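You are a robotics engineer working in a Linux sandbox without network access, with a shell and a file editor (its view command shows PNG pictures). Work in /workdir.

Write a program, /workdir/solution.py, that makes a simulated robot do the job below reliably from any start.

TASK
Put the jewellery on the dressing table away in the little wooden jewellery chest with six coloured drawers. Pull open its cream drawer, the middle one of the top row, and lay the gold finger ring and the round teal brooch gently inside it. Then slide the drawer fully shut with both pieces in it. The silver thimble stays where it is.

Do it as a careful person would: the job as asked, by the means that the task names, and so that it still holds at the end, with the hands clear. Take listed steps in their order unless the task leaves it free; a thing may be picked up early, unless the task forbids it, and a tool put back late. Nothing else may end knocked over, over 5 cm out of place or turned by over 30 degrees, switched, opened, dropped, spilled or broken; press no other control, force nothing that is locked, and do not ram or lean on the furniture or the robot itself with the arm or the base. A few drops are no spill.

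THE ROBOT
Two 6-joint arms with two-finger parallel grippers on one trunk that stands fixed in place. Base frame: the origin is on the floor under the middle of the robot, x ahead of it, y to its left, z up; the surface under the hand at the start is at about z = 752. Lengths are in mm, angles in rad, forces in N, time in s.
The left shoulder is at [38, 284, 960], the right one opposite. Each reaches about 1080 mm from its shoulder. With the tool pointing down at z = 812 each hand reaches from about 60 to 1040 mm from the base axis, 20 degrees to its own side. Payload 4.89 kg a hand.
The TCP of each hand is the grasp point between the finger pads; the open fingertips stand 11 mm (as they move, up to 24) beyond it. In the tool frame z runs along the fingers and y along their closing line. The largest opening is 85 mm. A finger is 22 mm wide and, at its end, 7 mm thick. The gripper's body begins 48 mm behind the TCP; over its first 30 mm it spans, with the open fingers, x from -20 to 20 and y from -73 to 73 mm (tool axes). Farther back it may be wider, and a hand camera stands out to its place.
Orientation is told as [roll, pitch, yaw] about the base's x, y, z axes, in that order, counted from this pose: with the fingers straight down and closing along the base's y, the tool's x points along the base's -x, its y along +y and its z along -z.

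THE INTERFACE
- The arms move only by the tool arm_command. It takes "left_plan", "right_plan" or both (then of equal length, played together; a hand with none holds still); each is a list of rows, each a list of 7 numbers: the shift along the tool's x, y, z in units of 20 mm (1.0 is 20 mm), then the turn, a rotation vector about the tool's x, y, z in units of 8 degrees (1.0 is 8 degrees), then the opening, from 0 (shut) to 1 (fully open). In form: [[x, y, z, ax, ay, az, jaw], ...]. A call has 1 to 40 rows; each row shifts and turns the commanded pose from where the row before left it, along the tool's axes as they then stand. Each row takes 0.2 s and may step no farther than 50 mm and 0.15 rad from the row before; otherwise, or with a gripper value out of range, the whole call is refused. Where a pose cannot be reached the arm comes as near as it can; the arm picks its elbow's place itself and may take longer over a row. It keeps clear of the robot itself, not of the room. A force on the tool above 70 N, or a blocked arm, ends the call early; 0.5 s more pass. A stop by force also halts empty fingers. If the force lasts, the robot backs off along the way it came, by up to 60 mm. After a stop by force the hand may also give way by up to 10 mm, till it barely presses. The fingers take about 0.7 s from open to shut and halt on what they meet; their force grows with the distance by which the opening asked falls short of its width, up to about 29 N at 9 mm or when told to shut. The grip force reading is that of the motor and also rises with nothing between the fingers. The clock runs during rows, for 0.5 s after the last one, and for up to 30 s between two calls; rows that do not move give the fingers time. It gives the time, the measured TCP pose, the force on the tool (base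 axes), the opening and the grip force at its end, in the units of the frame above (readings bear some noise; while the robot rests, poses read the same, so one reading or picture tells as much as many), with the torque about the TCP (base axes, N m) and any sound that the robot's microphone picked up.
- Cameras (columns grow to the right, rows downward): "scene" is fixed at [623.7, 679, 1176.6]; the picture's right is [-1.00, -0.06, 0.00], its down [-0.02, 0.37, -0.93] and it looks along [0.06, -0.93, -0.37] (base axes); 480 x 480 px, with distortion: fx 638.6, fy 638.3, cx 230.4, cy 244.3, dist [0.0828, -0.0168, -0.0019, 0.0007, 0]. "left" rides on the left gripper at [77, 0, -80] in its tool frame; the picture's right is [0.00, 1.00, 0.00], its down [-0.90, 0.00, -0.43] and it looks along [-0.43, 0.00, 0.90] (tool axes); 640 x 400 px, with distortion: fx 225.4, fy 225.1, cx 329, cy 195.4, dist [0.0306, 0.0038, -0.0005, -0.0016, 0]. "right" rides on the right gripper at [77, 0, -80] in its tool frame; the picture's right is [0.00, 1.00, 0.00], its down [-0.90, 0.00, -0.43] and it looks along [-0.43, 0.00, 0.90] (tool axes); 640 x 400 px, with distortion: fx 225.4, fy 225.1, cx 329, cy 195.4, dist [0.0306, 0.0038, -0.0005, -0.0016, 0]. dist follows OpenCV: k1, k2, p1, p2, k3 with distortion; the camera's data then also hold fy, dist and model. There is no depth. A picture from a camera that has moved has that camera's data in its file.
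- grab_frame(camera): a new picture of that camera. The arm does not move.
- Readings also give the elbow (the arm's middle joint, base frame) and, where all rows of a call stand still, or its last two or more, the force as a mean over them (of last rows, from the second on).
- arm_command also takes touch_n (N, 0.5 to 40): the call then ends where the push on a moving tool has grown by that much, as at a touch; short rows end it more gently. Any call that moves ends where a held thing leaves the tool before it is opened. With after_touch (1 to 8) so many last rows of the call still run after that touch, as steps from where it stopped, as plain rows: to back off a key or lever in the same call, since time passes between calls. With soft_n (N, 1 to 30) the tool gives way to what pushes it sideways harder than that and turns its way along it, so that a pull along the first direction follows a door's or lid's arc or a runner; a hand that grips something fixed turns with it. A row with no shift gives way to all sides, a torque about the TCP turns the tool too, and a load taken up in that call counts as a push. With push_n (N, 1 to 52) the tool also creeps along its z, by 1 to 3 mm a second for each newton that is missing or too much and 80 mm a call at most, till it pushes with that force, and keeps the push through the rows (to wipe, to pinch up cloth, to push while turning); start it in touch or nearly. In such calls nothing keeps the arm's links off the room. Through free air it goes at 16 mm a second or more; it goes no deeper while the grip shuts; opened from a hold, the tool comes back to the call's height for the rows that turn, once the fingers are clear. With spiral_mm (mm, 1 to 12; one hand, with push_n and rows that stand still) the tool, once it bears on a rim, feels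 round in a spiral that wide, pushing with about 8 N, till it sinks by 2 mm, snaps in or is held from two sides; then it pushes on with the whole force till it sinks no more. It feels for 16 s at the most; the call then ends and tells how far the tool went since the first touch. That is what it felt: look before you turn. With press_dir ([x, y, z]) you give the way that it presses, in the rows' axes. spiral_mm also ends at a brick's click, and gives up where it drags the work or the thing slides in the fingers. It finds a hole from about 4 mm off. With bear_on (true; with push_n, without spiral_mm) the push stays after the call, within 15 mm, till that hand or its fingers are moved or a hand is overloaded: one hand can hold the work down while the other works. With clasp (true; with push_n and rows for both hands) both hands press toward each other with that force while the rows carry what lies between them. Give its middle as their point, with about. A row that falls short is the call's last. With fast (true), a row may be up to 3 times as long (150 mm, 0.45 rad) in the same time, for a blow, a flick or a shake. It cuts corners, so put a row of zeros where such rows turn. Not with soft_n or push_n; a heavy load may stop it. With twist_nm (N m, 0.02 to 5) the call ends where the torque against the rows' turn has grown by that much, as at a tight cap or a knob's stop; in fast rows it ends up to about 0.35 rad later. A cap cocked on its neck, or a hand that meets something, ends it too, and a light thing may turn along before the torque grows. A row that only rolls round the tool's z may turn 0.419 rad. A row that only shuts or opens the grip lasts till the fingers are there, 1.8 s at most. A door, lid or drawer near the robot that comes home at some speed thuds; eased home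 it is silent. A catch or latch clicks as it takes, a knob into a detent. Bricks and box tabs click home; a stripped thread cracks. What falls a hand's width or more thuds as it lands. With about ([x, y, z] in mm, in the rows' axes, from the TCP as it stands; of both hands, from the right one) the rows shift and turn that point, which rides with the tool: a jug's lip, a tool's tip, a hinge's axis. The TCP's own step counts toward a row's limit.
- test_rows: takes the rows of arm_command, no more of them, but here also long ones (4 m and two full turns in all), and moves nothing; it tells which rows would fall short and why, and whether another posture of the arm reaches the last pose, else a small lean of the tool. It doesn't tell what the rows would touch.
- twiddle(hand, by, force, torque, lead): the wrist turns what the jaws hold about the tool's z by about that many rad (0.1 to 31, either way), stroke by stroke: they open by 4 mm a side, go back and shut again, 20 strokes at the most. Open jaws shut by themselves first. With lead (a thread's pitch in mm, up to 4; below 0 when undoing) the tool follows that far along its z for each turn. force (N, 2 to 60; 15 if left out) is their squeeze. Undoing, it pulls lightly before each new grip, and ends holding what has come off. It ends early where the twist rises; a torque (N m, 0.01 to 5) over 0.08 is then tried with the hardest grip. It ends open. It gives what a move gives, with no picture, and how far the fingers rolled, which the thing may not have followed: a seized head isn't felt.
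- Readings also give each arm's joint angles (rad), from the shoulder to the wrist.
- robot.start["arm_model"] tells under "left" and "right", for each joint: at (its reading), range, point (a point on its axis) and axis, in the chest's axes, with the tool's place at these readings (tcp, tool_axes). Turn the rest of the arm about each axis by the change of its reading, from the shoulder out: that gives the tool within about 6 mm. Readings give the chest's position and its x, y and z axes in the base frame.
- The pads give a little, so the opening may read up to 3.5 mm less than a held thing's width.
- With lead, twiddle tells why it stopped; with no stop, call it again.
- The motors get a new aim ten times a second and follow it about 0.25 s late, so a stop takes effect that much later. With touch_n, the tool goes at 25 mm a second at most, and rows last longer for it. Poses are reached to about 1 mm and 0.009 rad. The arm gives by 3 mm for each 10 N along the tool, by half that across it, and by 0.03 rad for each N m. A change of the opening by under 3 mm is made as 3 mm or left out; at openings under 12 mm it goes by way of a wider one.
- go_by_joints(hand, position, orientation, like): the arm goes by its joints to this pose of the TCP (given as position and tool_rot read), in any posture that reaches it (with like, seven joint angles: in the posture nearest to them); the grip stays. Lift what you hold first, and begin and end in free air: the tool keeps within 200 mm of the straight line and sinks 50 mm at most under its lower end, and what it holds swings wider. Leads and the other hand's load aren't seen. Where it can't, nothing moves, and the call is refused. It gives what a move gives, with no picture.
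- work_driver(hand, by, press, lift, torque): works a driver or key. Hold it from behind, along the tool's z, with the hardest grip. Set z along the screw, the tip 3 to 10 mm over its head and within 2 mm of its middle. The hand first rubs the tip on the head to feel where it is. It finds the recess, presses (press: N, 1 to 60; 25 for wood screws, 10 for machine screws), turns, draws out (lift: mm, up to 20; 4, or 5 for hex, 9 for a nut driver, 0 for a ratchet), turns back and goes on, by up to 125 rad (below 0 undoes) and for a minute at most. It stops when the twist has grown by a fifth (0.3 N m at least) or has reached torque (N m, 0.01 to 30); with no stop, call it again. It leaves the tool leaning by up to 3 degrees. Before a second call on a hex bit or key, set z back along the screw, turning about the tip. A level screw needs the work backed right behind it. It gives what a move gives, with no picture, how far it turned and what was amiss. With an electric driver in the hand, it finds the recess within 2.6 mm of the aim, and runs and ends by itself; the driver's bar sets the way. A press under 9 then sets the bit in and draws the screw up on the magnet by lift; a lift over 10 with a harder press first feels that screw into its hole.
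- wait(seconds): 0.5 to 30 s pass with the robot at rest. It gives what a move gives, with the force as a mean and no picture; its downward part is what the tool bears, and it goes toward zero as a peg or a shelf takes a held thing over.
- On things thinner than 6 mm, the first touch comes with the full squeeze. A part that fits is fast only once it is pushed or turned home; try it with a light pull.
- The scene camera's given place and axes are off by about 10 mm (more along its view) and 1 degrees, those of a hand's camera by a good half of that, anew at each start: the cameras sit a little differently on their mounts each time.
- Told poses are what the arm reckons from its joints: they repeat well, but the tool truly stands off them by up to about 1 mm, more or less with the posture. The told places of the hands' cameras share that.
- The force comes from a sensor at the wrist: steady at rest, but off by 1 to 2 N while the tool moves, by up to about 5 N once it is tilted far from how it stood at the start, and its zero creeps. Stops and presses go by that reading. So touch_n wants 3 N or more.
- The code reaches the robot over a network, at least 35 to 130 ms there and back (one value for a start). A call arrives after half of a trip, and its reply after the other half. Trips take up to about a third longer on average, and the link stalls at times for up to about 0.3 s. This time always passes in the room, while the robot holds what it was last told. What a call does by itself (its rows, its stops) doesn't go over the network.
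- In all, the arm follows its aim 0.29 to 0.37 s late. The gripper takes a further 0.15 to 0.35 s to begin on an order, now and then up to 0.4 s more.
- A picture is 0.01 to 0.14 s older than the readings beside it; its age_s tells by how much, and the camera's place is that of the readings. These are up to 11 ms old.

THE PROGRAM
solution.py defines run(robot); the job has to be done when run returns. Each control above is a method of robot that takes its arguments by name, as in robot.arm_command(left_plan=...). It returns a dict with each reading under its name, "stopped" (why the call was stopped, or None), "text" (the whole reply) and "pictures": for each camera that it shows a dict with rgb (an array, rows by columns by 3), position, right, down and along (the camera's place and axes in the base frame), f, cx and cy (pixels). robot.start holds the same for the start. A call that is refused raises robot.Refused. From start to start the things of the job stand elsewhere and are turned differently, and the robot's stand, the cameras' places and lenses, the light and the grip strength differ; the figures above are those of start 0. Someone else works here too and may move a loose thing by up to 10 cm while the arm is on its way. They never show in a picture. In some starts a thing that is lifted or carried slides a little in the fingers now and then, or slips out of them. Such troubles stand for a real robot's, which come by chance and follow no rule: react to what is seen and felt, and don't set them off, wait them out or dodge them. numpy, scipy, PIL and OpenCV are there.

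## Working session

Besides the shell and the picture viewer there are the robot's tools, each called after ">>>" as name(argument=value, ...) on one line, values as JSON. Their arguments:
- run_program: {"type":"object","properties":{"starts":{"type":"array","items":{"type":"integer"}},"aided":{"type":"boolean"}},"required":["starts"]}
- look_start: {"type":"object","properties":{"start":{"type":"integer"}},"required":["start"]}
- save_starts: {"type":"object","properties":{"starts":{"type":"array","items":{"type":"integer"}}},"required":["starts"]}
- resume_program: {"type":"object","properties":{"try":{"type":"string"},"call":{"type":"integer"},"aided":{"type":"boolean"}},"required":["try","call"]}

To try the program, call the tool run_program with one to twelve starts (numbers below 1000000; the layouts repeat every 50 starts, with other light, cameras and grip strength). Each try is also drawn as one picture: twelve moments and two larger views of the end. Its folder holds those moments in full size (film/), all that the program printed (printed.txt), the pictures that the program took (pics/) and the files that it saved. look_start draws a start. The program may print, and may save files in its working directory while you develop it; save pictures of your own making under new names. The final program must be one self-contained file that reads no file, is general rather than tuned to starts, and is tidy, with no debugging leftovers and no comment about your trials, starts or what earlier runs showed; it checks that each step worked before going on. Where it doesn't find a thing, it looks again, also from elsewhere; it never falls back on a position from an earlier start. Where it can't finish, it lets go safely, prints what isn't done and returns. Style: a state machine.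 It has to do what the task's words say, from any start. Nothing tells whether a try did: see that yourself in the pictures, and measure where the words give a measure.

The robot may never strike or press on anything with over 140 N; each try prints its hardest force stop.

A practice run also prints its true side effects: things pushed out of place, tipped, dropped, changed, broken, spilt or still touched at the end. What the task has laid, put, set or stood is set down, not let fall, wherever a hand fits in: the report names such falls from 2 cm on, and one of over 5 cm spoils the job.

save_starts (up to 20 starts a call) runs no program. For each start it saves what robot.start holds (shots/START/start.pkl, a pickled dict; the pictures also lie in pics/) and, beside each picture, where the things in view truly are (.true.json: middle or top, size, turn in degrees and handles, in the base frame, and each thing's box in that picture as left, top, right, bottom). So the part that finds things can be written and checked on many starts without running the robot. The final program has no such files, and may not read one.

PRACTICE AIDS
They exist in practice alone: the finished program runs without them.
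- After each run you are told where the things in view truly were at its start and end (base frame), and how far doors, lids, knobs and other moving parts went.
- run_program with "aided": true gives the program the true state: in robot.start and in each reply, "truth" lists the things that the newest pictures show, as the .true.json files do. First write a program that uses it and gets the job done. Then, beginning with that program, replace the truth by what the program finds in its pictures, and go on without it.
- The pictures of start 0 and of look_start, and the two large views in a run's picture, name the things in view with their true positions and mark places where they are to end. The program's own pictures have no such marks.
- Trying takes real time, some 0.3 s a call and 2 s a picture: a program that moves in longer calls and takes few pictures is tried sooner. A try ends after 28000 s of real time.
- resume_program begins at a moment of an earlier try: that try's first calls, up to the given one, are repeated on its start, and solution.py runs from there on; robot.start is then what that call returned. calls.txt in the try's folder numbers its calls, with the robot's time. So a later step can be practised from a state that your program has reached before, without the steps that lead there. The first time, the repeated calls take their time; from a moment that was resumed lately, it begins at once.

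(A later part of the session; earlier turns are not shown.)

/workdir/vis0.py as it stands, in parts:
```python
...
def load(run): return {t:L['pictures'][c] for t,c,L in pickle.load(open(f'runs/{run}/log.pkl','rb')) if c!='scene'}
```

```bash
cd /workdir; cat parts/5_job.py debug_part.py
```

```text
# ---------------------------------------------------------------- moving

class Hand:
    """One hand: its moves, its grip and its camera."""

    def __init__(self, robot, name):
        self.robot, self.name, self.arm = robot, name, Arm(robot.start, name)
        self.reading, self.jaw, self.mount = robot.start, 1.0, np.zeros(6)

    @property
    def pose(self):
        _, pitch, yaw = self.reading[self.name + "_tool_rot"]
        return np.r_[self.reading[self.name + "_position"], yaw, -pitch]

    @property
    def width(self):
        return float(self.reading[self.name + "_grip_width"])

    def command(self, rows, **options):
        """Play the rows. Gives the reason if they were cut short."""
        for first in range(0, len(rows), 40):
            plan = [[float(value) for value in row] + [self.jaw] for row in rows[first:first + 40]]
            self.reading = self.robot.arm_command(**{self.name + "_plan": plan}, **options)
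            if self.reading["stopped"]:
                break
        return self.reading["stopped"]

    def move(self, goal, step=30.0, **options):
        """Go straight to a pose by rows of about this length; long rows ease in and out."""
        start = self.pose
        count = int(np.ceil(max(np.linalg.norm((goal - start)[:3]) / step, abs(goal - start)[3:].sum() / 0.09, 1)))
        parts = np.arange(1, count + 1) / count
        if step > 5:
            parts = parts * parts * (3 - 2 * parts)
        position = start[:3]
        axes = Rotation.from_euler("xyz", self.reading[self.name + "_tool_rot"]).as_matrix() @ TOOL_DOWN
        rows = []
        for pose in start + parts[:, None] * (goal - start):
            turn = Rotation.from_matrix(axes.T @ tool_axes(pose)).as_rotvec()
            rows.append(np.r_[(pose[:3] - position) @ axes / 20, turn / np.radians(8)])
            position, axes = pose[:3], tool_axes(pose)
        return self.command(rows, **options)

    def settle(self, goal):
        """Take out what is left of the way to a pose. Tells whether the hand is there."""
        for _ in range(3):
            if np.linalg.norm((goal - self.pose)[:3]) < 0.8 or self.move(goal, 10):
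                break
        return np.linalg.norm((goal - self.pose)[:3]) < 2.5

    def grip(self, opening):
        self.jaw = float(np.clip(opening / FULL_OPEN, 0, 1))
        self.command([np.zeros(6)])

    def holds(self, width):
        return width - 4.5 < self.width < width + 5.0

    def look(self):
        return View(self.robot.grab_frame(camera=self.name)["pictures"][self.name], self.mount, self.width)


# ---------------------------------------------------------------- the job

class Job:
    """A state machine: each state is a method that returns the next state, or None at the end."""

    VISITS = {"find_chest": 1, "take_posts": 1, "calibrate": 3, "search": 12, "open_drawer": 7, "shut_drawer": 7,
              "pick": 16}
    SURE = {"ring": 0.06, "brooch": 0.2}
    VIEWPOINTS = [(-120, -110, 175, 0, 0), (-120, -270, 175, 0, 0), (-190, 30, 175, 0, 0), (-170, -180, 130, 0, 0.4),
                  (-130, -110, 175, 0.9, 0), (-170, -400, 200, 0, 0), (-60, -170, 190, -0.5, 0),
                  (-150, 70, 175, -0.8, 0)]

    def __init__(self, robot):
        self.robot = robot
        self.hands = [Hand(robot, name) for name in ("left", "right")]
        self.hand = self.planner = self.chest = None
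        self.drawer_out = 0.0
        self.on_table = {}      # piece -> where it lies, in the base frame
        self.in_drawer = {}     # piece -> how far behind the drawer's face it lies
        self.others = []        # other small things on the table
        self.mistaken = []      # places that looked like a piece from afar only
        self.piece = None       # the piece being dealt with
        self.to_aside = False   # whether it is only to be moved out of the drawer's way
        self.held = None        # while a piece is held: its place in the tool frame and the tilt it was taken at
        self.visits = Counter()

    def run(self):
        state = self.find_chest
        while state:
            self.visits[state.__name__] += 1
            if self.visits[state.__name__] > self.VISITS.get(state.__name__, 80):
                raise CannotFinish(f"the step '{state.__name__}' keeps failing")
            state = state()

    # -- helpers

    def obstacles(self, drawer_out=None, but=None):
        """The chest and the small things on the table, as (frame, boxes) pairs."""
        found = [(self.chest, chest_boxes(self.drawer_out if drawer_out is None else drawer_out))]
        small = [(point, 10, 22) for point in self.others]
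        small += [(point, PIECES[name].width / 2, PIECES[name].height)
                  for name, point in self.on_table.items() if name != but]
        for point, radius, height in small:
            found.append((Frame(*point[:2], self.chest.origin[2], self.chest.yaw),
                          np.array([[(-radius, -radius, 0), (radius, radius, height)]], float)))
        return found

    def travel(self, goal, step=30.0):
        """Go to a pose by a clear way. Tells whether the hand got there."""
        for pose in self.planner.route(self.hand.pose, goal, self.hand.width, *self.obstacles(but=self.piece)):
            if self.hand.move(pose, step):
                return False
        return np.linalg.norm((goal - self.hand.pose)[:3]) < 8

    def look_from(self, a, b, z, yaw=0.0, tilt=0.0):
        """A picture with open jaws from a pose in the chest's frame, or from here if that pose is not clear."""
        pose = self.planner.viewpoint(self.chest.pose(a, b, z, yaw, tilt))
        if self.planner.gaps(pose, FULL_OPEN, *self.obstacles())[0] > LEAST_GAP:
            self.travel(pose)
            if self.hand.width < FULL_OPEN - 3:
                self.hand.grip(FULL_OPEN)
        return self.hand.look()

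    def follow_chest(self, view):
        """Bring the chest's place up to date from a picture. Tells whether the picture showed it."""
        chest, _, agreeing = fit_chest([view], self.chest, self.hand.mount)
        if agreeing < 60:
            rough, score = spot_chest(view)
            if score > 1.5:
                moved, _, count = fit_chest([view], Frame(*rough.origin[:2], self.chest.origin[2], rough.yaw),
                                            self.hand.mount)
                if count > agreeing + 10:
                    chest, agreeing = moved, count
        if agreeing >= 30:
            self.chest = chest
        return agreeing >= 30

    def check_drawer(self):
        """Look at the chest, from more than one place if need be, and note how far the drawer stands out."""
        for spot in ((-60, 0, 185, 0, 0.1), (-110, 0, 185, 0, 0.2), (-170, -40, 240, 0, 0)):
            view = self.look_from(*spot)
            if self.follow_chest(view):
                out, contrast = measure_drawer(view, self.chest)
                if contrast > 0.15:
                    self.drawer_out = out
                    return
        raise CannotFinish("the chest's drawer cannot be made out")

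    def table_view(self, view, a_range=TABLE_A, b_range=TABLE_B):
        hidden = np.maximum(finger_mask(view), chest_mask(view, self.chest, self.drawer_out))
        return TopView(view, self.planner.room, a_range, b_range, 2.0, hidden)

    def note_others(self, top):
        for point in top.small_things():
            self.others = [known for known in self.others if np.linalg.norm(known - point) > 25] + [point]
        self.others = [point for point in self.others
                       if all(np.linalg.norm(point - place) > 20 for place in self.on_table.values())]

    def look_in_drawer(self, names):
        """Look into the open drawer and note which of these pieces lie there."""
        for spot in ((-5, 0, 175), (-45, 0, 165), (-25, -35, 175, 0.5)):
            view = self.look_from(*spot)
            self.follow_chest(view)
            top = TopView(view, self.chest, (6 - self.drawer_out, 25), (-38, 39), DRAWER_FLOOR + 2,
                          np.maximum(finger_mask(view), chest_mask(view, self.chest, None)))
            for name in names:
                seen = top.find(name, on_wood=False)
                if seen.score > self.SURE[name]:
                    self.in_drawer[name] = self.chest.local(seen.point)[0] + self.drawer_out
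            names = [name for name in names if name not in self.in_drawer]
            if not names:
                return

    def plan_grasp(self, name, drawer_out=None):
        return self.planner.grasp(self.on_table[name], PIECES[name], *self.obstacles(drawer_out, but=name))

    def slide_drawer(self, to):
        """Take the knob, slide the drawer to stand out so far, let go and look at the result."""
        hand = self.hand
        if self.travel(backed_off(self.planner.knob(self.chest, self.drawer_out).pose, 55)):
            if self.follow_chest(hand.look()):
                grip = self.planner.knob(self.chest, self.drawer_out).pose
                hand.grip(KNOB_OPENING)
                if self.travel(backed_off(grip, 32), 15) and hand.settle(backed_off(grip, 32)):
                    hand.move(grip, 4, touch_n=5)
                    if np.linalg.norm((hand.pose - grip)[:3]) < 5:
                        hand.grip(0)
                        if hand.holds(KNOB_WIDTH):
                            self.guide_drawer(to)
                        hand.grip(KNOB_OPENING)
                    hand.move(backed_off(hand.pose, 45), 15)
        self.check_drawer()

    def guide_drawer(self, to):
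        """Move the held knob along the runner, slowly over the last stretch."""
        start, inward = self.hand.pose, self.chest.axes[:, 0]
        way = self.drawer_out - to
        if abs(way) > 20:
            self.hand.move(shifted(start, inward * (way - 12 * np.sign(way))), 5, soft_n=5)
        left = way - (self.hand.pose - start)[:3] @ inward
        self.hand.move(shifted(self.hand.pose, inward * left), 1.5, soft_n=5)
        self.drawer_out = max(self.drawer_out - (self.hand.pose - start)[:3] @ inward, 0.0)

    def set_down(self, pose):
        """Lower the held piece till it rests, let go and withdraw. Tells whether it was let go in place."""
        hand, width = self.hand, PIECES[self.piece].width
        above = hand.pose
        hand.move(shifted(pose, UP * 8), 4, touch_n=4)
        if hand.holds(width) and hand.pose[2] < pose[2] + 12:
            hand.move(shifted(pose, UP * -3), 0.8, touch_n=3)
        placed = hand.holds(width) and hand.pose[2] < pose[2] + 9
        if placed:
            hand.grip(hand.width + RELEASE_PLAY)
            self.held = None
        hand.move(above, 10)
        return placed

    # -- states

    def find_chest(self):
        """Lift both hands clear, then find the chest by its colours, turning the hands to look where needed."""
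        for hand in self.hands:
            hand.move(np.r_[hand.pose[:2], max(hand.pose[2], TABLE_Z + 335), hand.pose[3:]])
        hint, score = spot_chest(View(self.robot.grab_frame(camera="scene")["pictures"]["scene"]))
        best = Plan(min(score, 2.5), hint)
        for sweep in (None, 0.0, -0.6, 0.6):
            for hand in self.hands:
                if sweep is not None:
                    toward = best.pose.origin - hand.pose[:3] if best.score > 1.5 else [1, 0]
                    hand.move(np.r_[hand.pose[:3], np.clip(np.arctan2(toward[1], toward[0]) + sweep, -1.3, 1.3), 0])
                view = hand.look()
                view.mount = rough_mount([view])
                chest, score = spot_chest(view)
                best = max(best, Plan(score, chest), key=lambda plan: plan.score)
                if best.score > 2.7:
                    break
            if best.score > 2.7:
                break
        if best.score < 2.0:
            raise CannotFinish("the jewellery chest was not found")
        self.chest = Frame(*best.pose.origin[:2], TABLE_Z, best.pose.yaw)
        return self.take_posts

    def take_posts(self):
        """Choose the arm that has the most room for the job, and park the other one."""
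        chest = self.chest
        over_table = [chest.pose(a, b, z) for a, b, z in grid([-210, -70], [-330, -40], [25, 250])]

        def room_for(hand):
            planner = Planner(hand.arm, chest)
            spots = planner.drawer_spots(chest, PULL, PIECES["ring"], np.array([0, 0, tip_length(20)]), 0.0)
            table = planner.gaps([planner.viewpoint(pose) for pose in over_table], 40).min()
            return min(planner.knob(chest, 0).score, 70) + min(table, 30) + 1.5 * len(spots)

        self.hand, idle = sorted(self.hands, key=room_for, reverse=True)
        self.planner = Planner(self.hand.arm, chest)
        poses = [self.planner.viewpoint(pose) for pose in over_table + [chest.pose(-130, 0, 180, 0, 0.4)]]
        poses += [self.planner.knob(chest, out).pose for out in (0, PULL)] + [self.hand.pose]
        swept = self.hand.arm.balls(poses, FULL_OPEN)[0].reshape(-1, 4)
        idle.move(Planner(idle.arm, chest).parking(idle.pose, swept))
        return self.calibrate

    def calibrate(self):
        """Fix the chest's place and the camera's mount from several sides."""
        views = [self.look_from(-170, -90, 270)]
        views[0].mount = rough_mount(views)
        rough, score = spot_chest(views[0])
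        if score > 2.0:
            self.chest = self.planner.room = Frame(*rough.origin[:2], TABLE_Z, rough.yaw)
        views += [self.look_from(*spot) for spot in ((-130, 0, 150, 0, 0.45), (-130, 30, 190, -0.5, 0.1),
                                                     (-130, -120, 175, 0.7, 0.1))]
        chest, mount, agreeing = fit_chest(views, self.chest, rough_mount(views), calibrate=True)
        if agreeing < 200:
            return self.calibrate
        self.chest = self.planner.room = chest
        self.hand.mount = mount
        return self.search

    def search(self):
        """Look for the pieces whose place is not known: on the table, and in the drawer if it is open."""
        def missing():
            return [name for name in PIECES if name not in self.on_table and name not in self.in_drawer]

        for count, spot in enumerate(self.VIEWPOINTS):
            top = self.table_view(self.look_from(*spot))
            for name in missing():
                seen = top.find(name, self.mistaken)
                if seen.score > self.SURE[name]:
                    self.on_table[name] = np.r_[seen.point[:2], self.chest.origin[2]]
            self.note_others(top)
            if missing() and count == 1 and self.drawer_out > 40:
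                self.look_in_drawer(missing())
            if not missing():
                return self.decide
        if self.drawer_out > 40 and not self.visits["shut_to_search"]:
            self.visits["shut_to_search"] += 1
            return self.shut_drawer
        raise CannotFinish("not found: the " + " and the ".join(missing()))

    def decide(self):
        """Choose the next step from what is known."""
        waiting = [name for name in PIECES if name not in self.in_drawer]
        self.piece = None
        if not waiting:
            return self.shut_drawer if self.drawer_out > 1.5 else self.finish
        if any(name not in self.on_table for name in waiting):
            return self.search
        if self.drawer_out > PULL - 6:
            if self.plan_grasp(waiting[0]).score < LEAST_GAP:
                return self.shut_drawer
            self.piece, self.to_aside = waiting[0], False
            return self.pick
        for name in waiting:
            if self.plan_grasp(name, PULL).score < 2 * LEAST_GAP:
                self.piece, self.to_aside = name, True
                return self.pick
        return self.open_drawer

    def open_drawer(self):
        self.slide_drawer(PULL)
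        return self.decide

    def shut_drawer(self):
        self.slide_drawer(-2.0)
        return self.decide

    def pick(self):
        """Look at the piece from close by, feel for the table beside it, grip it and lift it."""
        hand, name, piece = self.hand, self.piece, PIECES[self.piece]
        gap, grasp = self.plan_grasp(name)
        if gap < LEAST_GAP:
            raise CannotFinish(f"the hand cannot get at the {name}")
        opening, expected = piece.width + GRASP_PLAY, self.on_table[name]
        hand.grip(opening)
        if not self.travel(backed_off(grasp, HOVER)):
            return self.decide

        a, b, _ = self.planner.room.local(expected).round()
        top = self.table_view(hand.look(), (a - 130, a + 130), (b - 130, b + 130))
        seen = top.find(name)
        if seen.score < self.SURE[name]:
            self.mistaken.append(self.on_table.pop(name))
            return self.decide
        point = self.on_table[name] = np.r_[seen.point[:2], expected[2]]
        self.note_others(top)
        grasp = shifted(grasp, point - expected)
        if (np.linalg.norm(point - expected) > 12
                or self.planner.approach_gaps(grasp, opening, HOVER, *self.obstacles(but=name))[0] < LEAST_GAP / 2):
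            return self.decide

        hand.move(backed_off(grasp, 20), 10)
        hand.settle(backed_off(grasp, 20))
        hand.move(shifted(grasp, UP * 6), 4, touch_n=4)
        touched = hand.pose[2] < grasp[2] + 8 and hand.move(shifted(grasp, UP * -5), 1.2, touch_n=3)
        level = hand.pose[2] - grasp[2]
        if touched and level < 3:
            hand.move(shifted(hand.pose, UP * (tip_length(piece.width) - tip_length(opening))), 2)
            hand.grip(0)
            if hand.holds(piece.width):
                held_at = (point + UP * level - hand.pose[:3]) @ tool_axes(hand.pose) * [1, 0, 1]
                self.held = held_at, hand.pose[4]
                del self.on_table[name]
            else:
                hand.grip(opening)
        hand.move(backed_off(hand.pose, HOVER), 8)
        if not self.held:
            return self.decide
        return self.set_aside if self.to_aside else self.lay_in

    def set_aside(self):
        """Lay the held piece on a free part of the table, where it can be reached with the drawer open."""
        hand, piece, room = self.hand, PIECES[self.piece], self.planner.room
        if not hand.holds(piece.width):
            return self.lost
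        points = room.base(grid(np.arange(-165, -74, 15), np.arange(-300, -119, 15), [0]))
        poses = np.array([resting_pose(point, room.yaw, self.held[1], piece, *self.held) for point in points])
        gaps = self.planner.approach_gaps(poses, piece.width + GRASP_PLAY, ENTRY, *self.obstacles(PULL))
        best = np.argmax(np.minimum(gaps, 40) - 0.05 * np.linalg.norm(points - hand.pose[:3], axis=1))
        if gaps[best] < LEAST_GAP:
            raise CannotFinish(f"there is no free place to lay the {self.piece} aside")
        if self.travel(backed_off(poses[best], HOVER), 18) and hand.holds(piece.width) and self.set_down(poses[best]):
            self.on_table[self.piece] = points[best]
            return self.decide
        return self.retry_or_lost(self.set_aside)

    def drawer_spot(self):
        """Where to lay the held piece: the first one deep enough to leave room, the second apart from it."""
        spots = self.planner.drawer_spots(self.chest, self.drawer_out, PIECES[self.piece], *self.held)
        if not spots:
            raise CannotFinish("the hand cannot reach into the drawer")
        taken = np.array(list(self.in_drawer.values())) - self.drawer_out
        if len(taken):
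            a = max(spots, key=lambda a: min(abs(a - taken).min(), SPACING) - 5 * abs(spots[a][4]) - 0.01 * a)
        else:
            a = min(spots, key=lambda a: abs(a - min(spots) - SPACING - 4))
        return spots[a]

    def lay_in(self):
        """Carry the piece over the drawer, aim by a fresh picture and lay it on the drawer's floor."""
        hand, name, width = self.hand, self.piece, PIECES[self.piece].width
        if not (hand.holds(width) and self.travel(backed_off(self.drawer_spot(), DRAWER_ENTRY), 18)):
            return self.retry_or_lost(self.lay_in)
        before = self.chest
        self.follow_chest(hand.look())
        pose = self.drawer_spot()
        if np.linalg.norm(self.chest.origin - before.origin) > 10:
            return self.retry_or_lost(self.lay_in)
        above = backed_off(pose, 62)
        hand.move(above, 10)
        if not (hand.settle(above) and hand.holds(width) and self.set_down(pose)):
            return self.retry_or_lost(self.lay_in)
        self.look_in_drawer([name])
        return self.decide

    def retry_or_lost(self, state):
        if not self.hand.holds(PIECES[self.piece].width):
            return self.lost
        self.visits["retry"] += 1
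        if self.visits["retry"] > 5:
            raise CannotFinish(f"the {self.piece} cannot be set down")
        return state

    def lost(self):
        """The piece has left the fingers: let it come to rest, then look for it."""
        print(f"The {self.piece} slipped out of the fingers; looking for it.")
        self.held, self.mistaken = None, []
        self.hand.move(backed_off(self.hand.pose, 20), 10)
        return self.decide

    def finish(self):
        self.look_from(-170, -90, 260)
        print("Done: the ring and the brooch are in the cream drawer, and it is shut.")

    def give_up(self, reason):
        """Lay down what is held, draw the hand back and tell what is left undone."""
        try:
            if self.held:
                self.visits["retry"] = 0
                self.set_aside()
            elif self.hand and self.hand.jaw == 0:
                self.hand.grip(KNOB_OPENING)
            if self.hand and not self.held:
                self.look_from(-170, -90, 260)
        except (CannotFinish, self.robot.Refused):
            print("The hand could not be drawn back.")
        undone = [f"the {name} is not in the drawer" for name in PIECES if name not in self.in_drawer]
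        undone += ["the drawer is not shut"] * int(self.drawer_out > 1.5)
        print(f"Not finished, as {reason}: " + "; ".join(undone) + ".")


def run(robot):
    job = Job(robot)
    try:
        job.run()
    except (CannotFinish, robot.Refused) as trouble:
        job.give_up(trouble)


# ---- development logging
import pickle as _pk
_LOG = open('dbg.txt', 'w', buffering=1); _VIEWS = []; _J = {}
def _p(*a): print(*a, file=_LOG)
def _r(x, n=1): return np.round(np.asarray(x, float), n).tolist()
def _wrap(owner, name, after):
    f = owner[name] if isinstance(owner, dict) else getattr(owner, name)
    def g(*a, **k):
        r = f(*a, **k); after(r, *a, **k); return r
    g.__name__ = name
    owner.__setitem__(name, g) if isinstance(owner, dict) else setattr(owner, name, g)
def _cmd(r, h, rows, **o):
    j = _J['j']; p = h.pose; L = h.reading; _J['n'] = _J.get('n', 0) + 1
    loc = _r([*j.chest.local(p[:3]), np.degrees(p[3] - j.chest.yaw), np.degrees(p[4])]) if j.chest else _r(p)
    snd = [l for l in L['text'].split('\n') if 'sound' in l or 'heard' in l]
    _p('   mv', h.name[0], L['clock'], len(rows), o or '', loc, 'F', L[h.name + '_ft_force'], 'w', h.width, ('STOP ' + r[:150]) if r and 'changed by as much' not in r else ('touch' if r else ''), *snd)
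def _look(v, h):
    j = _J['j']; _VIEWS.append(dict(pic={k: x for k, x in v.picture.items()}, mount=h.mount.copy(), opening=v.opening, state=_J.get('s'), chest=j.chest.values.copy() if j.chest else None, out=j.drawer_out, piece=j.piece))
    _p('  look', len(_VIEWS) - 1)
_wrap(Hand, 'command', _cmd); _wrap(Hand, 'look', _look)
_G = globals()
_wrap(_G, 'spot_chest', lambda r, v: _p('  spot', r[0] and _r(r[0].values, 2), _r(r[1])))
_wrap(_G, 'fit_chest', lambda r, *a, **k: _p('  fit', _r(r[0].origin), _r(np.degrees(r[0].yaw)), r[2], *([_r(r[1][:3]), _r(np.degrees(r[1][3:]), 2)] if k else [])))
_wrap(_G, 'measure_drawer', lambda r, *a: _p('  drawer', _r(r, 2)))
_wrap(TopView, 'find', lambda r, t, n, *a, **k: _p('  find', n, _r(r.score, 3), _r(r.point), _r(_J['j'].chest.local(r.point))))
_wrap(TopView, 'small_things', lambda r, t: _p('  small', [_r(p[:2], 0) for p in r]))
def _state(name):
    f = getattr(Job, name)
    def g(self):
        _J['s'] = name; _p('STATE', name, self.piece or '', 'call', _J.get('n', 0) + len(_VIEWS) + 1); return f(self)
    g.__name__ = name; setattr(Job, name, g)
for _n in 'find_chest take_posts calibrate search open_drawer shut_drawer pick set_aside lay_in lost finish'.split(): _state(_n)
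_wrap(Job, '__init__', lambda r, j, robot: _J.__setitem__('j', j))
_run = run
def run(robot):
    try: _run(robot)
    finally: _pk.dump(_VIEWS, open('views.pkl', 'wb'))
```

```bash
cd /workdir; ls runs/006_start23/ runs/006_start23/*/ | head -80; cat runs/006_start23/printed.txt; cut -c1-190 runs/006_start23/dbg.txt
```

```text
runs/006_start23/:
calls.txt
dbg.txt
film
film.png
pics
printed.txt
solution.py
views.pkl

runs/006_start23/film/:
00_0s.png
01_9s.png
02_26s.png
03_39s.png
04_55s.png
05_68s.png
06_86s.png
07_97s.png
08_118s.png
09_134s.png
10_160s.png
11_176s.png

runs/006_start23/pics/:
000_left.json
000_left.png
000_right.json
000_right.png
000_scene.json
000_scene.png
003_scene.json
003_scene.png
004_left.json
004_left.png
008_right.json
008_right.png
010_right.json
010_right.png
012_right.json
012_right.png
015_right.json
015_right.png
018_right.json
018_right.png
020_right.json
020_right.png
034_right.json
034_right.png
039_right.json
039_right.png
051_right.json
051_right.png
061_right.json
061_right.png
066_right.json
066_right.png
080_right.json
080_right.png
083_right.json
083_right.png
085_right.json
085_right.png
087_right.json
087_right.png
090_right.json
090_right.png
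092_right.json
092_right.png
094_right.json
094_right.png
097_right.json
097_right.png
099_right.json
099_right.png
101_right.json
101_right.png
104_right.json
104_right.png
106_right.json
The brooch slipped out of the fingers; looking for it.
Not finished, as not found: the brooch: the brooch is not in the drawer.
STATE find_chest  call 1
   mv l 1.5 4  [418.8, 222.3, 1087.5, 0.0, 0.0] F [-0.1, -0.3, -0.1] w 85.2 
   mv r 2.8 3  [529.2, -184.0, 1087.3, 0.0, 0.0] F [0.1, 0.1, -0.7] w 85.2 
  spot [790.88, 151.79, 754.4, 0.01] 3.4
  look 0
  spot [796.67, 109.32, 746.4, 0.0] 4.0
STATE take_posts  call 4
   mv l 6.4 3  [-437.0, 94.8, 337.8, -0.2, 0.1] F [0.1, 0.1, 0.0] w 85.2 
STATE calibrate  call 5
   mv r 8.7 8  [-170.0, -90.0, 269.3, -0.2, -0.1] F [-0.3, -0.2, 0.1] w 85.2 
  look 1
  spot [779.73, 121.05, 755.2, 0.0] 3.0
   mv r 10.9 6  [-130.9, 0.0, 150.6, -0.1, 25.6] F [-0.9, -1.4, -1.1] w 85.2 
  look 2
   mv r 13.7 10  [-129.3, 30.1, 189.7, -28.4, 5.9] F [0.1, -0.2, -0.7] w 85.2 
  look 3
   mv r 17.3 14  [-130.6, -120.1, 175.3, 40.0, 5.8] F [-0.1, -0.1, -0.7] w 85.2 
  look 4
  fit [782.2, 120.0, 751.1] -0.3 318 [-3.0, -1.5, -6.1] [-0.74, -0.36, -0.19]
STATE search  call 13
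   mv r 20.3 9  [-119.7, -110.5, 174.8, 0.3, 0.2] F [-0.2, -0.1, -0.1] w 85.2 
  look 5
  find ring 0.183 [661.7, -52.9, 753.1] [-119.4, -173.6, 2.0]
  find brooch 1.0 [683.2, -162.8, 753.1] [-97.3, -283.4, 2.0]
  small [[548.0, 89.0], [549.0, -139.0], [550.0, -181.0], [553.0, -212.0], [554.0, -109.0], [566.0, -52.0], [629.0, -201.0], [678.0, -158.0], [723.0, -377.0], [781.0, 269.0], [864.0, -297.0]
STATE open_drawer  call 15
   mv r 22.9 5  [-38.0, 0.4, 162.1, -0.1, 17.7] F [-0.5, -1.0, -0.7] w 85.2 
  look 6
  fit [782.7, 119.8, 751.1] -0.2 75
   mv r 24.5 1  [-38.5, 0.6, 162.5, -0.2, 17.8] F [-0.6, -1.2, -0.7] w 40.5 
   mv r 25.8 2  [-31.5, -0.5, 140.6, -0.4, 17.9] F [-0.6, -0.9, -1.1] w 40.5 
   mv r 28.1 8 {'touch_n': 5} [-21.8, 1.0, 110.2, 0.1, 18.2] F [-0.6, -1.1, -1.1] w 40.5 
   mv r 29.7 1  [-21.5, 0.5, 110.2, -0.0, 18.2] F [-0.5, -4.2, -0.6] w 14.1 
   mv r 34.0 18 {'soft_n': 5} [-106.9, 0.3, 110.4, 0.0, 18.4] F [0.6, -0.9, -1.4] w 14.1 
   mv r 36.5 9 {'soft_n': 5} [-119.6, 0.2, 110.1, 0.0, 18.3] F [-0.4, -0.5, -1.0] w 14.1 
   mv r 37.8 1  [-119.5, 0.2, 110.1, 0.3, 18.4] F [-0.2, -0.9, -0.8] w 39.9 
   mv r 39.1 3  [-133.7, -0.0, 152.9, 0.3, 18.4] F [-0.5, -1.0, -1.4] w 39.9 
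   mv r 40.4 3  [-59.8, 0.3, 184.8, 0.1, 5.6] F [0.0, -0.1, -0.5] w 39.9 
   mv r 41.9 1  [-59.7, 0.2, 184.7, -0.0, 5.6] F [-0.5, -0.3, -0.7] w 85.2 
  look 7
  fit [782.7, 120.0, 751.1] -0.0 58
  spot [784.55, 120.43, 756.0, -0.01] 2.8
  fit [782.7, 120.0, 751.1] -0.0 58
  drawer [97.5, 0.53]
STATE pick ring call 28
   mv r 44.2 1  [-59.7, 0.3, 184.7, -0.2, 5.6] F [-0.8, -0.1, -0.7] w 36.0 
   mv r 46.3 7  [-120.5, -173.2, 175.3, -0.1, 0.1] F [-0.3, 0.8, -0.1] w 36.0 
   mv r 47.8 4  [-121.5, -173.1, 67.3, -0.6, -0.1] F [-0.1, 0.0, -0.1] w 36.0 
  look 8
  find ring 0.217 [662.1, -53.0, 753.1] [-120.6, -173.1, 2.0]
  small [[555.0, -143.0], [558.0, -1.0], [566.0, -112.0], [566.0, -50.0], [567.0, -68.0], [674.0, -156.0]]
   mv r 49.3 3  [-120.6, -173.4, 43.2, -0.6, -0.0] F [0.4, 0.1, 0.0] w 36.0 
   mv r 50.8 4 {'touch_n': 4} [-120.0, -172.7, 29.0, -0.1, -0.1] F [0.4, 0.2, 0.0] w 36.0 
   mv r 53.0 10 {'touch_n': 3} [-120.2, -172.3, 23.9, -0.1, 0.1] F [0.2, 0.2, 0.7] w 36.0 touch
   mv r 53.9 1  [-120.2, -172.5, 24.9, -0.1, -0.1] F [0.1, 0.5, -0.1] w 36.0 
   mv r 55.2 1  [-120.3, -172.4, 24.9, -0.1, -0.1] F [0.1, 0.7, -0.2] w 22.8 
   mv r 57.1 6  [-120.4, -172.3, 70.1, -0.1, -0.1] F [0.3, 0.1, -0.7] w 22.8 
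STATE lay_in ring call 38
   mv r 59.6 6  [-120.8, -172.6, 175.1, -0.1, 0.1] F [-0.1, -0.1, -0.5] w 22.8 
   mv r 62.5 11  [-35.3, -0.4, 175.2, -0.1, -0.1] F [0.1, -0.2, -0.2] w 22.5 
  look 9
  fit [782.9, 120.3, 751.1] -0.2 74
   mv r 64.3 2  [-35.4, -0.2, 158.0, 0.1, -0.1] F [-0.1, 0.3, -0.2] w 22.5 
   mv r 67.8 14 {'touch_n': 4} [-35.1, 0.3, 104.0, 0.1, 0.5] F [0.1, 0.5, 0.0] w 22.5 
   mv r 70.7 14 {'touch_n': 3} [-35.0, 0.3, 97.0, -0.3, -0.0] F [-0.2, 0.7, 0.8] w 22.5 touch
   mv r 72.0 1  [-35.0, 0.3, 96.9, -0.3, -0.0] F [-0.1, 0.5, -0.1] w 28.5 
   mv r 74.1 7  [-35.4, -0.4, 157.4, 0.2, -0.4] F [0.3, 0.1, -0.4] w 28.5 
   mv r 75.2 2  [-4.8, -0.3, 175.1, -0.2, 3.9] F [0.0, -0.2, -0.7] w 28.5 
   mv r 77.3 1  [-4.9, -0.0, 175.4, -0.1, 4.0] F [-0.4, -0.3, -0.8] w 85.2 
  look 10
  fit [783.0, 120.3, 751.1] -0.2 56
  spot [786.6, 121.74, 753.6, -0.01] 3.1
  fit [783.0, 120.3, 751.1] -0.2 55
  find ring 0.154 [748.0, 120.6, 825.1] [-35.1, 0.2, 74.0]
STATE pick brooch call 49
   mv r 80.0 1  [-5.0, -0.0, 175.4, -0.1, 4.0] F [-0.3, -0.3, -1.0] w 44.4 
   mv r 82.7 10  [-98.8, -283.2, 174.2, -30.0, 0.1] F [0.1, 0.3, 0.0] w 44.4 
   mv r 84.2 4  [-98.5, -283.2, 66.7, -30.0, -0.0] F [0.1, -0.1, 0.2] w 44.4 
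  look 11
  find brooch 0.999 [684.4, -163.6, 753.1] [-97.8, -284.1, 2.0]
  small [[569.0, -147.0], [569.0, -225.0], [629.0, -201.0], [678.0, -161.0]]
   mv r 85.7 3  [-98.5, -284.0, 41.9, -30.5, -0.0] F [0.1, 0.0, 0.2] w 44.4 
   mv r 87.1 4 {'touch_n': 4} [-97.6, -284.4, 28.2, -30.0, -0.0] F [0.4, 0.4, 0.5] w 44.4 
   mv r 89.1 10 {'touch_n': 3} [-97.5, -284.4, 22.6, -30.0, -0.0] F [0.2, -0.1, 0.6] w 44.4 touch
   mv r 90.0 1  [-97.6, -284.2, 24.8, -30.0, -0.0] F [0.1, 0.2, -0.6] w 44.4 
   mv r 91.5 1  [-97.4, -284.3, 24.7, -30.0, 0.1] F [0.2, -0.2, 1.4] w 27.6 
   mv r 93.4 6  [-97.5, -284.0, 69.1, -30.0, 0.1] F [0.0, 0.3, -0.8] w 27.6 
STATE lay_in brooch call 59
   mv r 96.3 17  [-83.3, -143.0, 122.8, -15.4, -0.1] F [0.4, -0.5, -0.1] w 0.0 STOP stopped in row 9 (right hand): the held thing left the tool; the commanded pose is now the measured one
STATE lost brooch call 60
   mv r 97.4 2  [-83.1, -142.7, 142.4, -15.3, -0.1] F [0.0, 0.1, -0.6] w 0.0 
STATE search  call 61
   mv r 98.7 3  [-119.4, -109.9, 175.2, 0.0, 0.1] F [0.4, 0.3, 0.0] w 0.0 
   mv r 100.4 1  [-119.4, -109.8, 175.2, 0.0, -0.0] F [0.5, 0.3, -0.3] w 85.2 
  look 12
  find brooch 0.0 [703.6, -68.9, 753.1] [-78.9, -189.4, 2.0]
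  small [[549.0, 69.0], [549.0, -146.0], [552.0, 99.0], [553.0, -212.0], [564.0, -108.0], [566.0, -50.0], [629.0, -201.0], [678.0, -136.0], [730.0, -377.0], [866.0, -301.0], [875.0, -85.0]]
   mv r 102.6 6  [-120.8, -270.7, 175.3, 0.0, 0.1] F [-0.1, 0.6, -0.4] w 85.2 
  look 13
  find brooch 0.0 [703.6, -71.4, 753.1] [-78.9, -191.9, 2.0]
  small [[549.0, -231.0], [555.0, -17.0], [555.0, -259.0], [566.0, -84.0], [566.0, -144.0], [598.0, -460.0], [629.0, -200.0], [676.0, -133.0], [676.0, -463.0], [845.0, -399.0], [883.0, -101.
   mv r 105.8 10  [-4.8, 0.2, 172.4, -0.1, 3.9] F [0.0, -0.3, -0.8] w 85.2 
  look 14
  fit [783.0, 120.3, 751.1] -0.1 59
  spot [786.3, 119.75, 754.4, -0.01] 3.1
  fit [783.0, 120.4, 751.1] -0.1 60
  find brooch 0.0 [748.2, 120.4, 825.1] [-34.8, -0.0, 74.0]
   mv r 107.2 2  [-44.5, -0.3, 165.3, -0.2, 0.3] F [0.3, 0.7, -0.2] w 84.9 
  look 15
  fit [783.1, 120.2, 751.1] -0.1 60
  find brooch 0.0 [747.5, 120.2, 825.1] [-35.6, -0.1, 74.0]
   mv r 109.2 6  [-24.9, -34.5, 175.1, 28.7, -0.1] F [0.0, 0.4, -0.4] w 85.2 
  look 16
  fit [779.9, 120.3, 751.1] 1.3 41
  spot [789.57, 123.16, 744.8, -0.01] 2.1
  fit [782.6, 120.7, 751.1] -0.3 42
  find brooch 0.0 [745.2, 117.9, 825.1] [-34.8, -1.6, 74.0]
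   mv r 111.4 6  [-190.4, 29.8, 175.5, 0.3, 0.2] F [0.5, 0.2, 0.1] w 85.2 
  look 17
  find brooch 0.0 [702.5, -66.8, 753.1] [-81.7, -185.3, 2.0]
  small [[555.0, 161.0], [556.0, 194.0], [557.0, 120.0], [558.0, -7.0], [629.0, -202.0], [676.0, -132.0], [866.0, -296.0], [887.0, -366.0]]
   mv r 114.0 8  [-170.2, -180.3, 128.5, -0.4, 22.7] F [-0.5, -1.2, -1.2] w 85.2 
  look 18
  find brooch 0.0 [700.9, -70.0, 753.1] [-83.3, -188.5, 2.0]
  small [[546.0, -217.0], [552.0, -131.0], [554.0, 8.0], [630.0, -202.0], [674.0, -373.0], [678.0, -139.0], [699.0, 254.0], [877.0, -293.0], [879.0, -98.0]]
   mv r 118.0 15  [-130.3, -109.9, 175.1, 51.7, 0.3] F [0.0, 0.0, -0.5] w 85.2 
  look 19
  find brooch 0.0 [704.0, -69.9, 753.1] [-80.2, -188.4, 2.0]
  small [[501.0, -20.0], [558.0, 53.0], [559.0, 11.0], [565.0, -16.0], [569.0, -65.0], [681.0, -140.0], [882.0, -99.0]]
   mv r 121.3 11  [-170.4, -400.4, 200.4, 0.1, -0.1] F [0.0, 0.9, -0.4] w 85.2 
  look 20
  find brooch 0.0 [703.2, -73.1, 753.1] [-81.1, -191.6, 2.0]
  small [[552.0, -229.0], [554.0, -145.0], [563.0, -342.0], [629.0, -199.0], [677.0, -134.0], [850.0, -402.0], [892.0, -119.0]]
   mv r 124.1 9  [-59.8, -169.2, 189.0, -28.7, -0.2] F [0.1, 0.2, -0.1] w 85.2 
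  look 21
  find brooch 0.0 [704.7, -69.3, 753.1] [-79.5, -187.8, 2.0]
  small [[567.0, -217.0], [568.0, -144.0], [569.0, -120.0], [628.0, -201.0], [678.0, -129.0], [883.0, -101.0], [905.0, -121.0], [915.0, -302.0]]
   mv r 126.9 9  [-150.3, 69.6, 175.6, -45.6, 0.3] F [0.5, 0.1, -0.2] w 85.2 
  look 22
  find brooch 0.0 [703.4, -65.2, 753.1] [-80.7, -183.7, 2.0]
  small [[555.0, -159.0], [558.0, 101.0], [560.0, 143.0], [564.0, 77.0]]
STATE shut_drawer  call 84
   mv r 130.6 13  [-136.2, -0.4, 162.6, -0.4, 18.0] F [-0.7, -0.2, -0.7] w 84.9 
  look 23
  fit [781.7, 120.5, 751.1] -0.6 49
  spot [788.91, 120.8, 752.0, -0.05] 2.2
  fit [781.8, 120.6, 751.1] -0.6 48
   mv r 132.5 1  [-138.0, -5.1, 162.6, 1.5, 18.0] F [-0.7, -0.3, -0.6] w 40.5 
   mv r 133.6 2  [-128.7, -0.3, 140.8, 0.1, 17.7] F [-0.5, -0.5, -0.8] w 40.5 
   mv r 135.9 8 {'touch_n': 5} [-118.4, 0.4, 110.3, 0.1, 18.2] F [-0.3, -0.7, -1.2] w 40.5 
   mv r 137.2 1  [-118.3, 0.0, 110.3, 0.1, 18.2] F [0.0, -2.7, -0.8] w 14.1 
   mv r 141.5 18 {'soft_n': 5} [-31.5, 0.2, 110.3, 0.2, 18.0] F [-0.6, 0.7, -1.0] w 14.1 
   mv r 144.0 9 {'soft_n': 5} [-20.7, 0.2, 110.4, 0.1, 18.1] F [-6.3, -3.2, -0.2] w 14.1 
   mv r 145.9 1  [-20.7, 0.1, 110.4, 0.1, 18.1] F [-1.2, -0.8, -0.8] w 39.9 
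   mv r 147.2 3  [-33.8, -0.2, 153.1, 0.1, 18.1] F [-0.3, -0.8, -1.0] w 39.9 
   mv r 148.5 3  [-59.6, -0.0, 185.5, 0.2, 6.0] F [0.3, -0.1, -0.6] w 39.9 
   mv r 150.0 1  [-59.7, 0.2, 185.7, 0.2, 5.9] F [-0.2, -0.1, -0.4] w 85.2 
  look 24
  fit [782.6, 120.6, 751.1] -0.3 107
  drawer [-0.5, 0.64]
STATE search  call 97
   mv r 152.0 5  [-120.5, -110.1, 174.7, -0.1, -0.1] F [0.0, 0.5, -0.2] w 85.2 
  look 25
  find brooch 0.0 [703.6, -68.8, 753.1] [-78.1, -189.8, 2.0]
  small [[550.0, -151.0], [551.0, -112.0], [553.0, -212.0], [566.0, -50.0], [629.0, -201.0], [684.0, -129.0], [720.0, -375.0], [782.0, 269.0], [864.0, -301.0], [875.0, -87.0]]
   mv r 154.2 6  [-120.2, -269.4, 175.1, -0.1, -0.0] F [0.4, 0.4, -0.4] w 85.2 
  look 26
  find brooch 0.0 [703.6, -71.3, 753.1] [-78.1, -192.3, 2.0]
  small [[549.0, -223.0], [554.0, -258.0], [556.0, -17.0], [566.0, -82.0], [566.0, -143.0], [630.0, -200.0], [676.0, -134.0], [846.0, -398.0], [883.0, -101.0], [911.0, -271.0]]
   mv r 157.5 11  [-190.5, 30.1, 175.1, -0.1, -0.0] F [0.0, 0.3, -0.2] w 85.2 
  look 27
  find brooch 0.0 [702.5, -66.7, 753.1] [-79.2, -187.6, 2.0]
  small [[556.0, 165.0], [556.0, 196.0], [557.0, -21.0], [558.0, 125.0], [557.0, -96.0], [558.0, -143.0], [560.0, -5.0], [629.0, -202.0], [680.0, -129.0], [865.0, -295.0], [873.0, -366.0]]
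   mv r 160.1 8  [-168.8, -180.2, 129.6, 0.2, 23.1] F [-0.2, -0.8, -0.9] w 85.2 
  look 28
  find brooch 0.0 [700.9, -69.9, 753.1] [-80.7, -190.8, 2.0]
  small [[546.0, -215.0], [551.0, 7.0], [551.0, -128.0], [551.0, -238.0], [630.0, -202.0], [673.0, -372.0], [678.0, -138.0], [699.0, 255.0], [772.0, 255.0], [876.0, -292.0], [878.0, -99.0]]
   mv r 164.1 15  [-130.0, -110.4, 174.7, 51.5, -0.2] F [0.1, 0.2, -0.8] w 85.2 
  look 29
  find brooch 0.0 [704.0, -69.8, 753.1] [-77.7, -190.8, 2.0]
  small [[499.0, -14.0], [558.0, 13.0], [558.0, 60.0], [569.0, -64.0], [680.0, -139.0], [773.0, 263.0], [882.0, -98.0]]
   mv r 167.3 11  [-170.4, -399.8, 198.9, 0.0, 0.2] F [0.5, 0.5, -0.3] w 85.2 
  look 30
  find brooch 0.0 [703.0, -73.1, 753.1] [-78.6, -194.0, 2.0]
  small [[551.0, -228.0], [553.0, -140.0], [561.0, -101.0], [561.0, -265.0], [562.0, -345.0], [562.0, -287.0], [629.0, -199.0], [678.0, -134.0], [891.0, -119.0]]
   mv r 170.2 9  [-59.9, -170.1, 188.9, -28.7, -0.2] F [0.0, -0.1, -0.2] w 85.2 
  look 31
  find brooch 0.0 [704.7, -69.2, 753.1] [-76.9, -190.2, 2.0]
  small [[566.0, -208.0], [568.0, -149.0], [569.0, -120.0], [628.0, -201.0], [677.0, -132.0], [883.0, -101.0], [915.0, -304.0]]
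   mv r 173.1 9  [-150.2, 69.9, 175.6, -45.9, -0.0] F [0.1, 0.1, -0.2] w 85.2 
  look 32
  find brooch 0.0 [703.5, -65.2, 753.1] [-78.2, -186.1, 2.0]
  small [[555.0, -157.0], [560.0, 124.0], [563.0, 99.0], [564.0, 148.0], [564.0, 82.0]]
   mv r 176.0 9  [-170.0, -90.3, 260.4, -0.1, 0.1] F [0.6, 0.5, -0.4] w 85.2 
  look 33
```

```bash
cd /workdir; cat mont.py; cat runs/006_start23/calls.txt | sed -n 55,70p | cut -c1-300; python3 - <<'E'
import pickle,cv2,numpy as np
V=pickle.load(open('runs/006_start23/views.pkl','rb'))
ims=[V[i]['pic']['rgb'] for i in (11,13,12,18)]
im=np.vstack([np.hstack(ims[:2]),np.hstack(ims[2:])])
cv2.imwrite('m.png',im[...,::-1])
E
```

```text
import sys,glob,cv2,numpy as np,os
from PIL import Image
def mont(files,out,cols=3,w=640,h=400):
    ims=[]
    for f in files:
        im=np.array(Image.open(f).convert('RGB')); s=min(w/im.shape[1],h/im.shape[0])
        im=cv2.resize(im,None,fx=s,fy=s,interpolation=cv2.INTER_AREA if s<1 else cv2.INTER_CUBIC)
        c=np.zeros((h,w,3),np.uint8); c[:im.shape[0],:im.shape[1]]=im[:h,:w]
        cv2.putText(c,'/'.join(f.split('/')[-3::2])[-32:],(4,16),0,0.5,(255,0,0),1); ims.append(c)
    while len(ims)%cols: ims.append(np.zeros((h,w,3),np.uint8))
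    Image.fromarray(np.vstack([np.hstack(ims[i:i+cols]) for i in range(0,len(ims),cols)])).save(out)
if __name__=='__main__':
    mont(sys.argv[2:],'m.png',int(sys.argv[1]))
55 87.1 s arm_command
56 89.1 s arm_command
57 90.0 s arm_command
58 91.5 s arm_command
59 93.4 s arm_command
60 96.3 s arm_command
61 97.4 s arm_command
62 98.7 s arm_command
63 100.4 s arm_command
64 100.5 s grab_frame
65 102.6 s arm_command
66 102.7 s grab_frame
67 105.8 s arm_command
68 105.9 s grab_frame
69 107.2 s arm_command
70 107.3 s grab_frame
```

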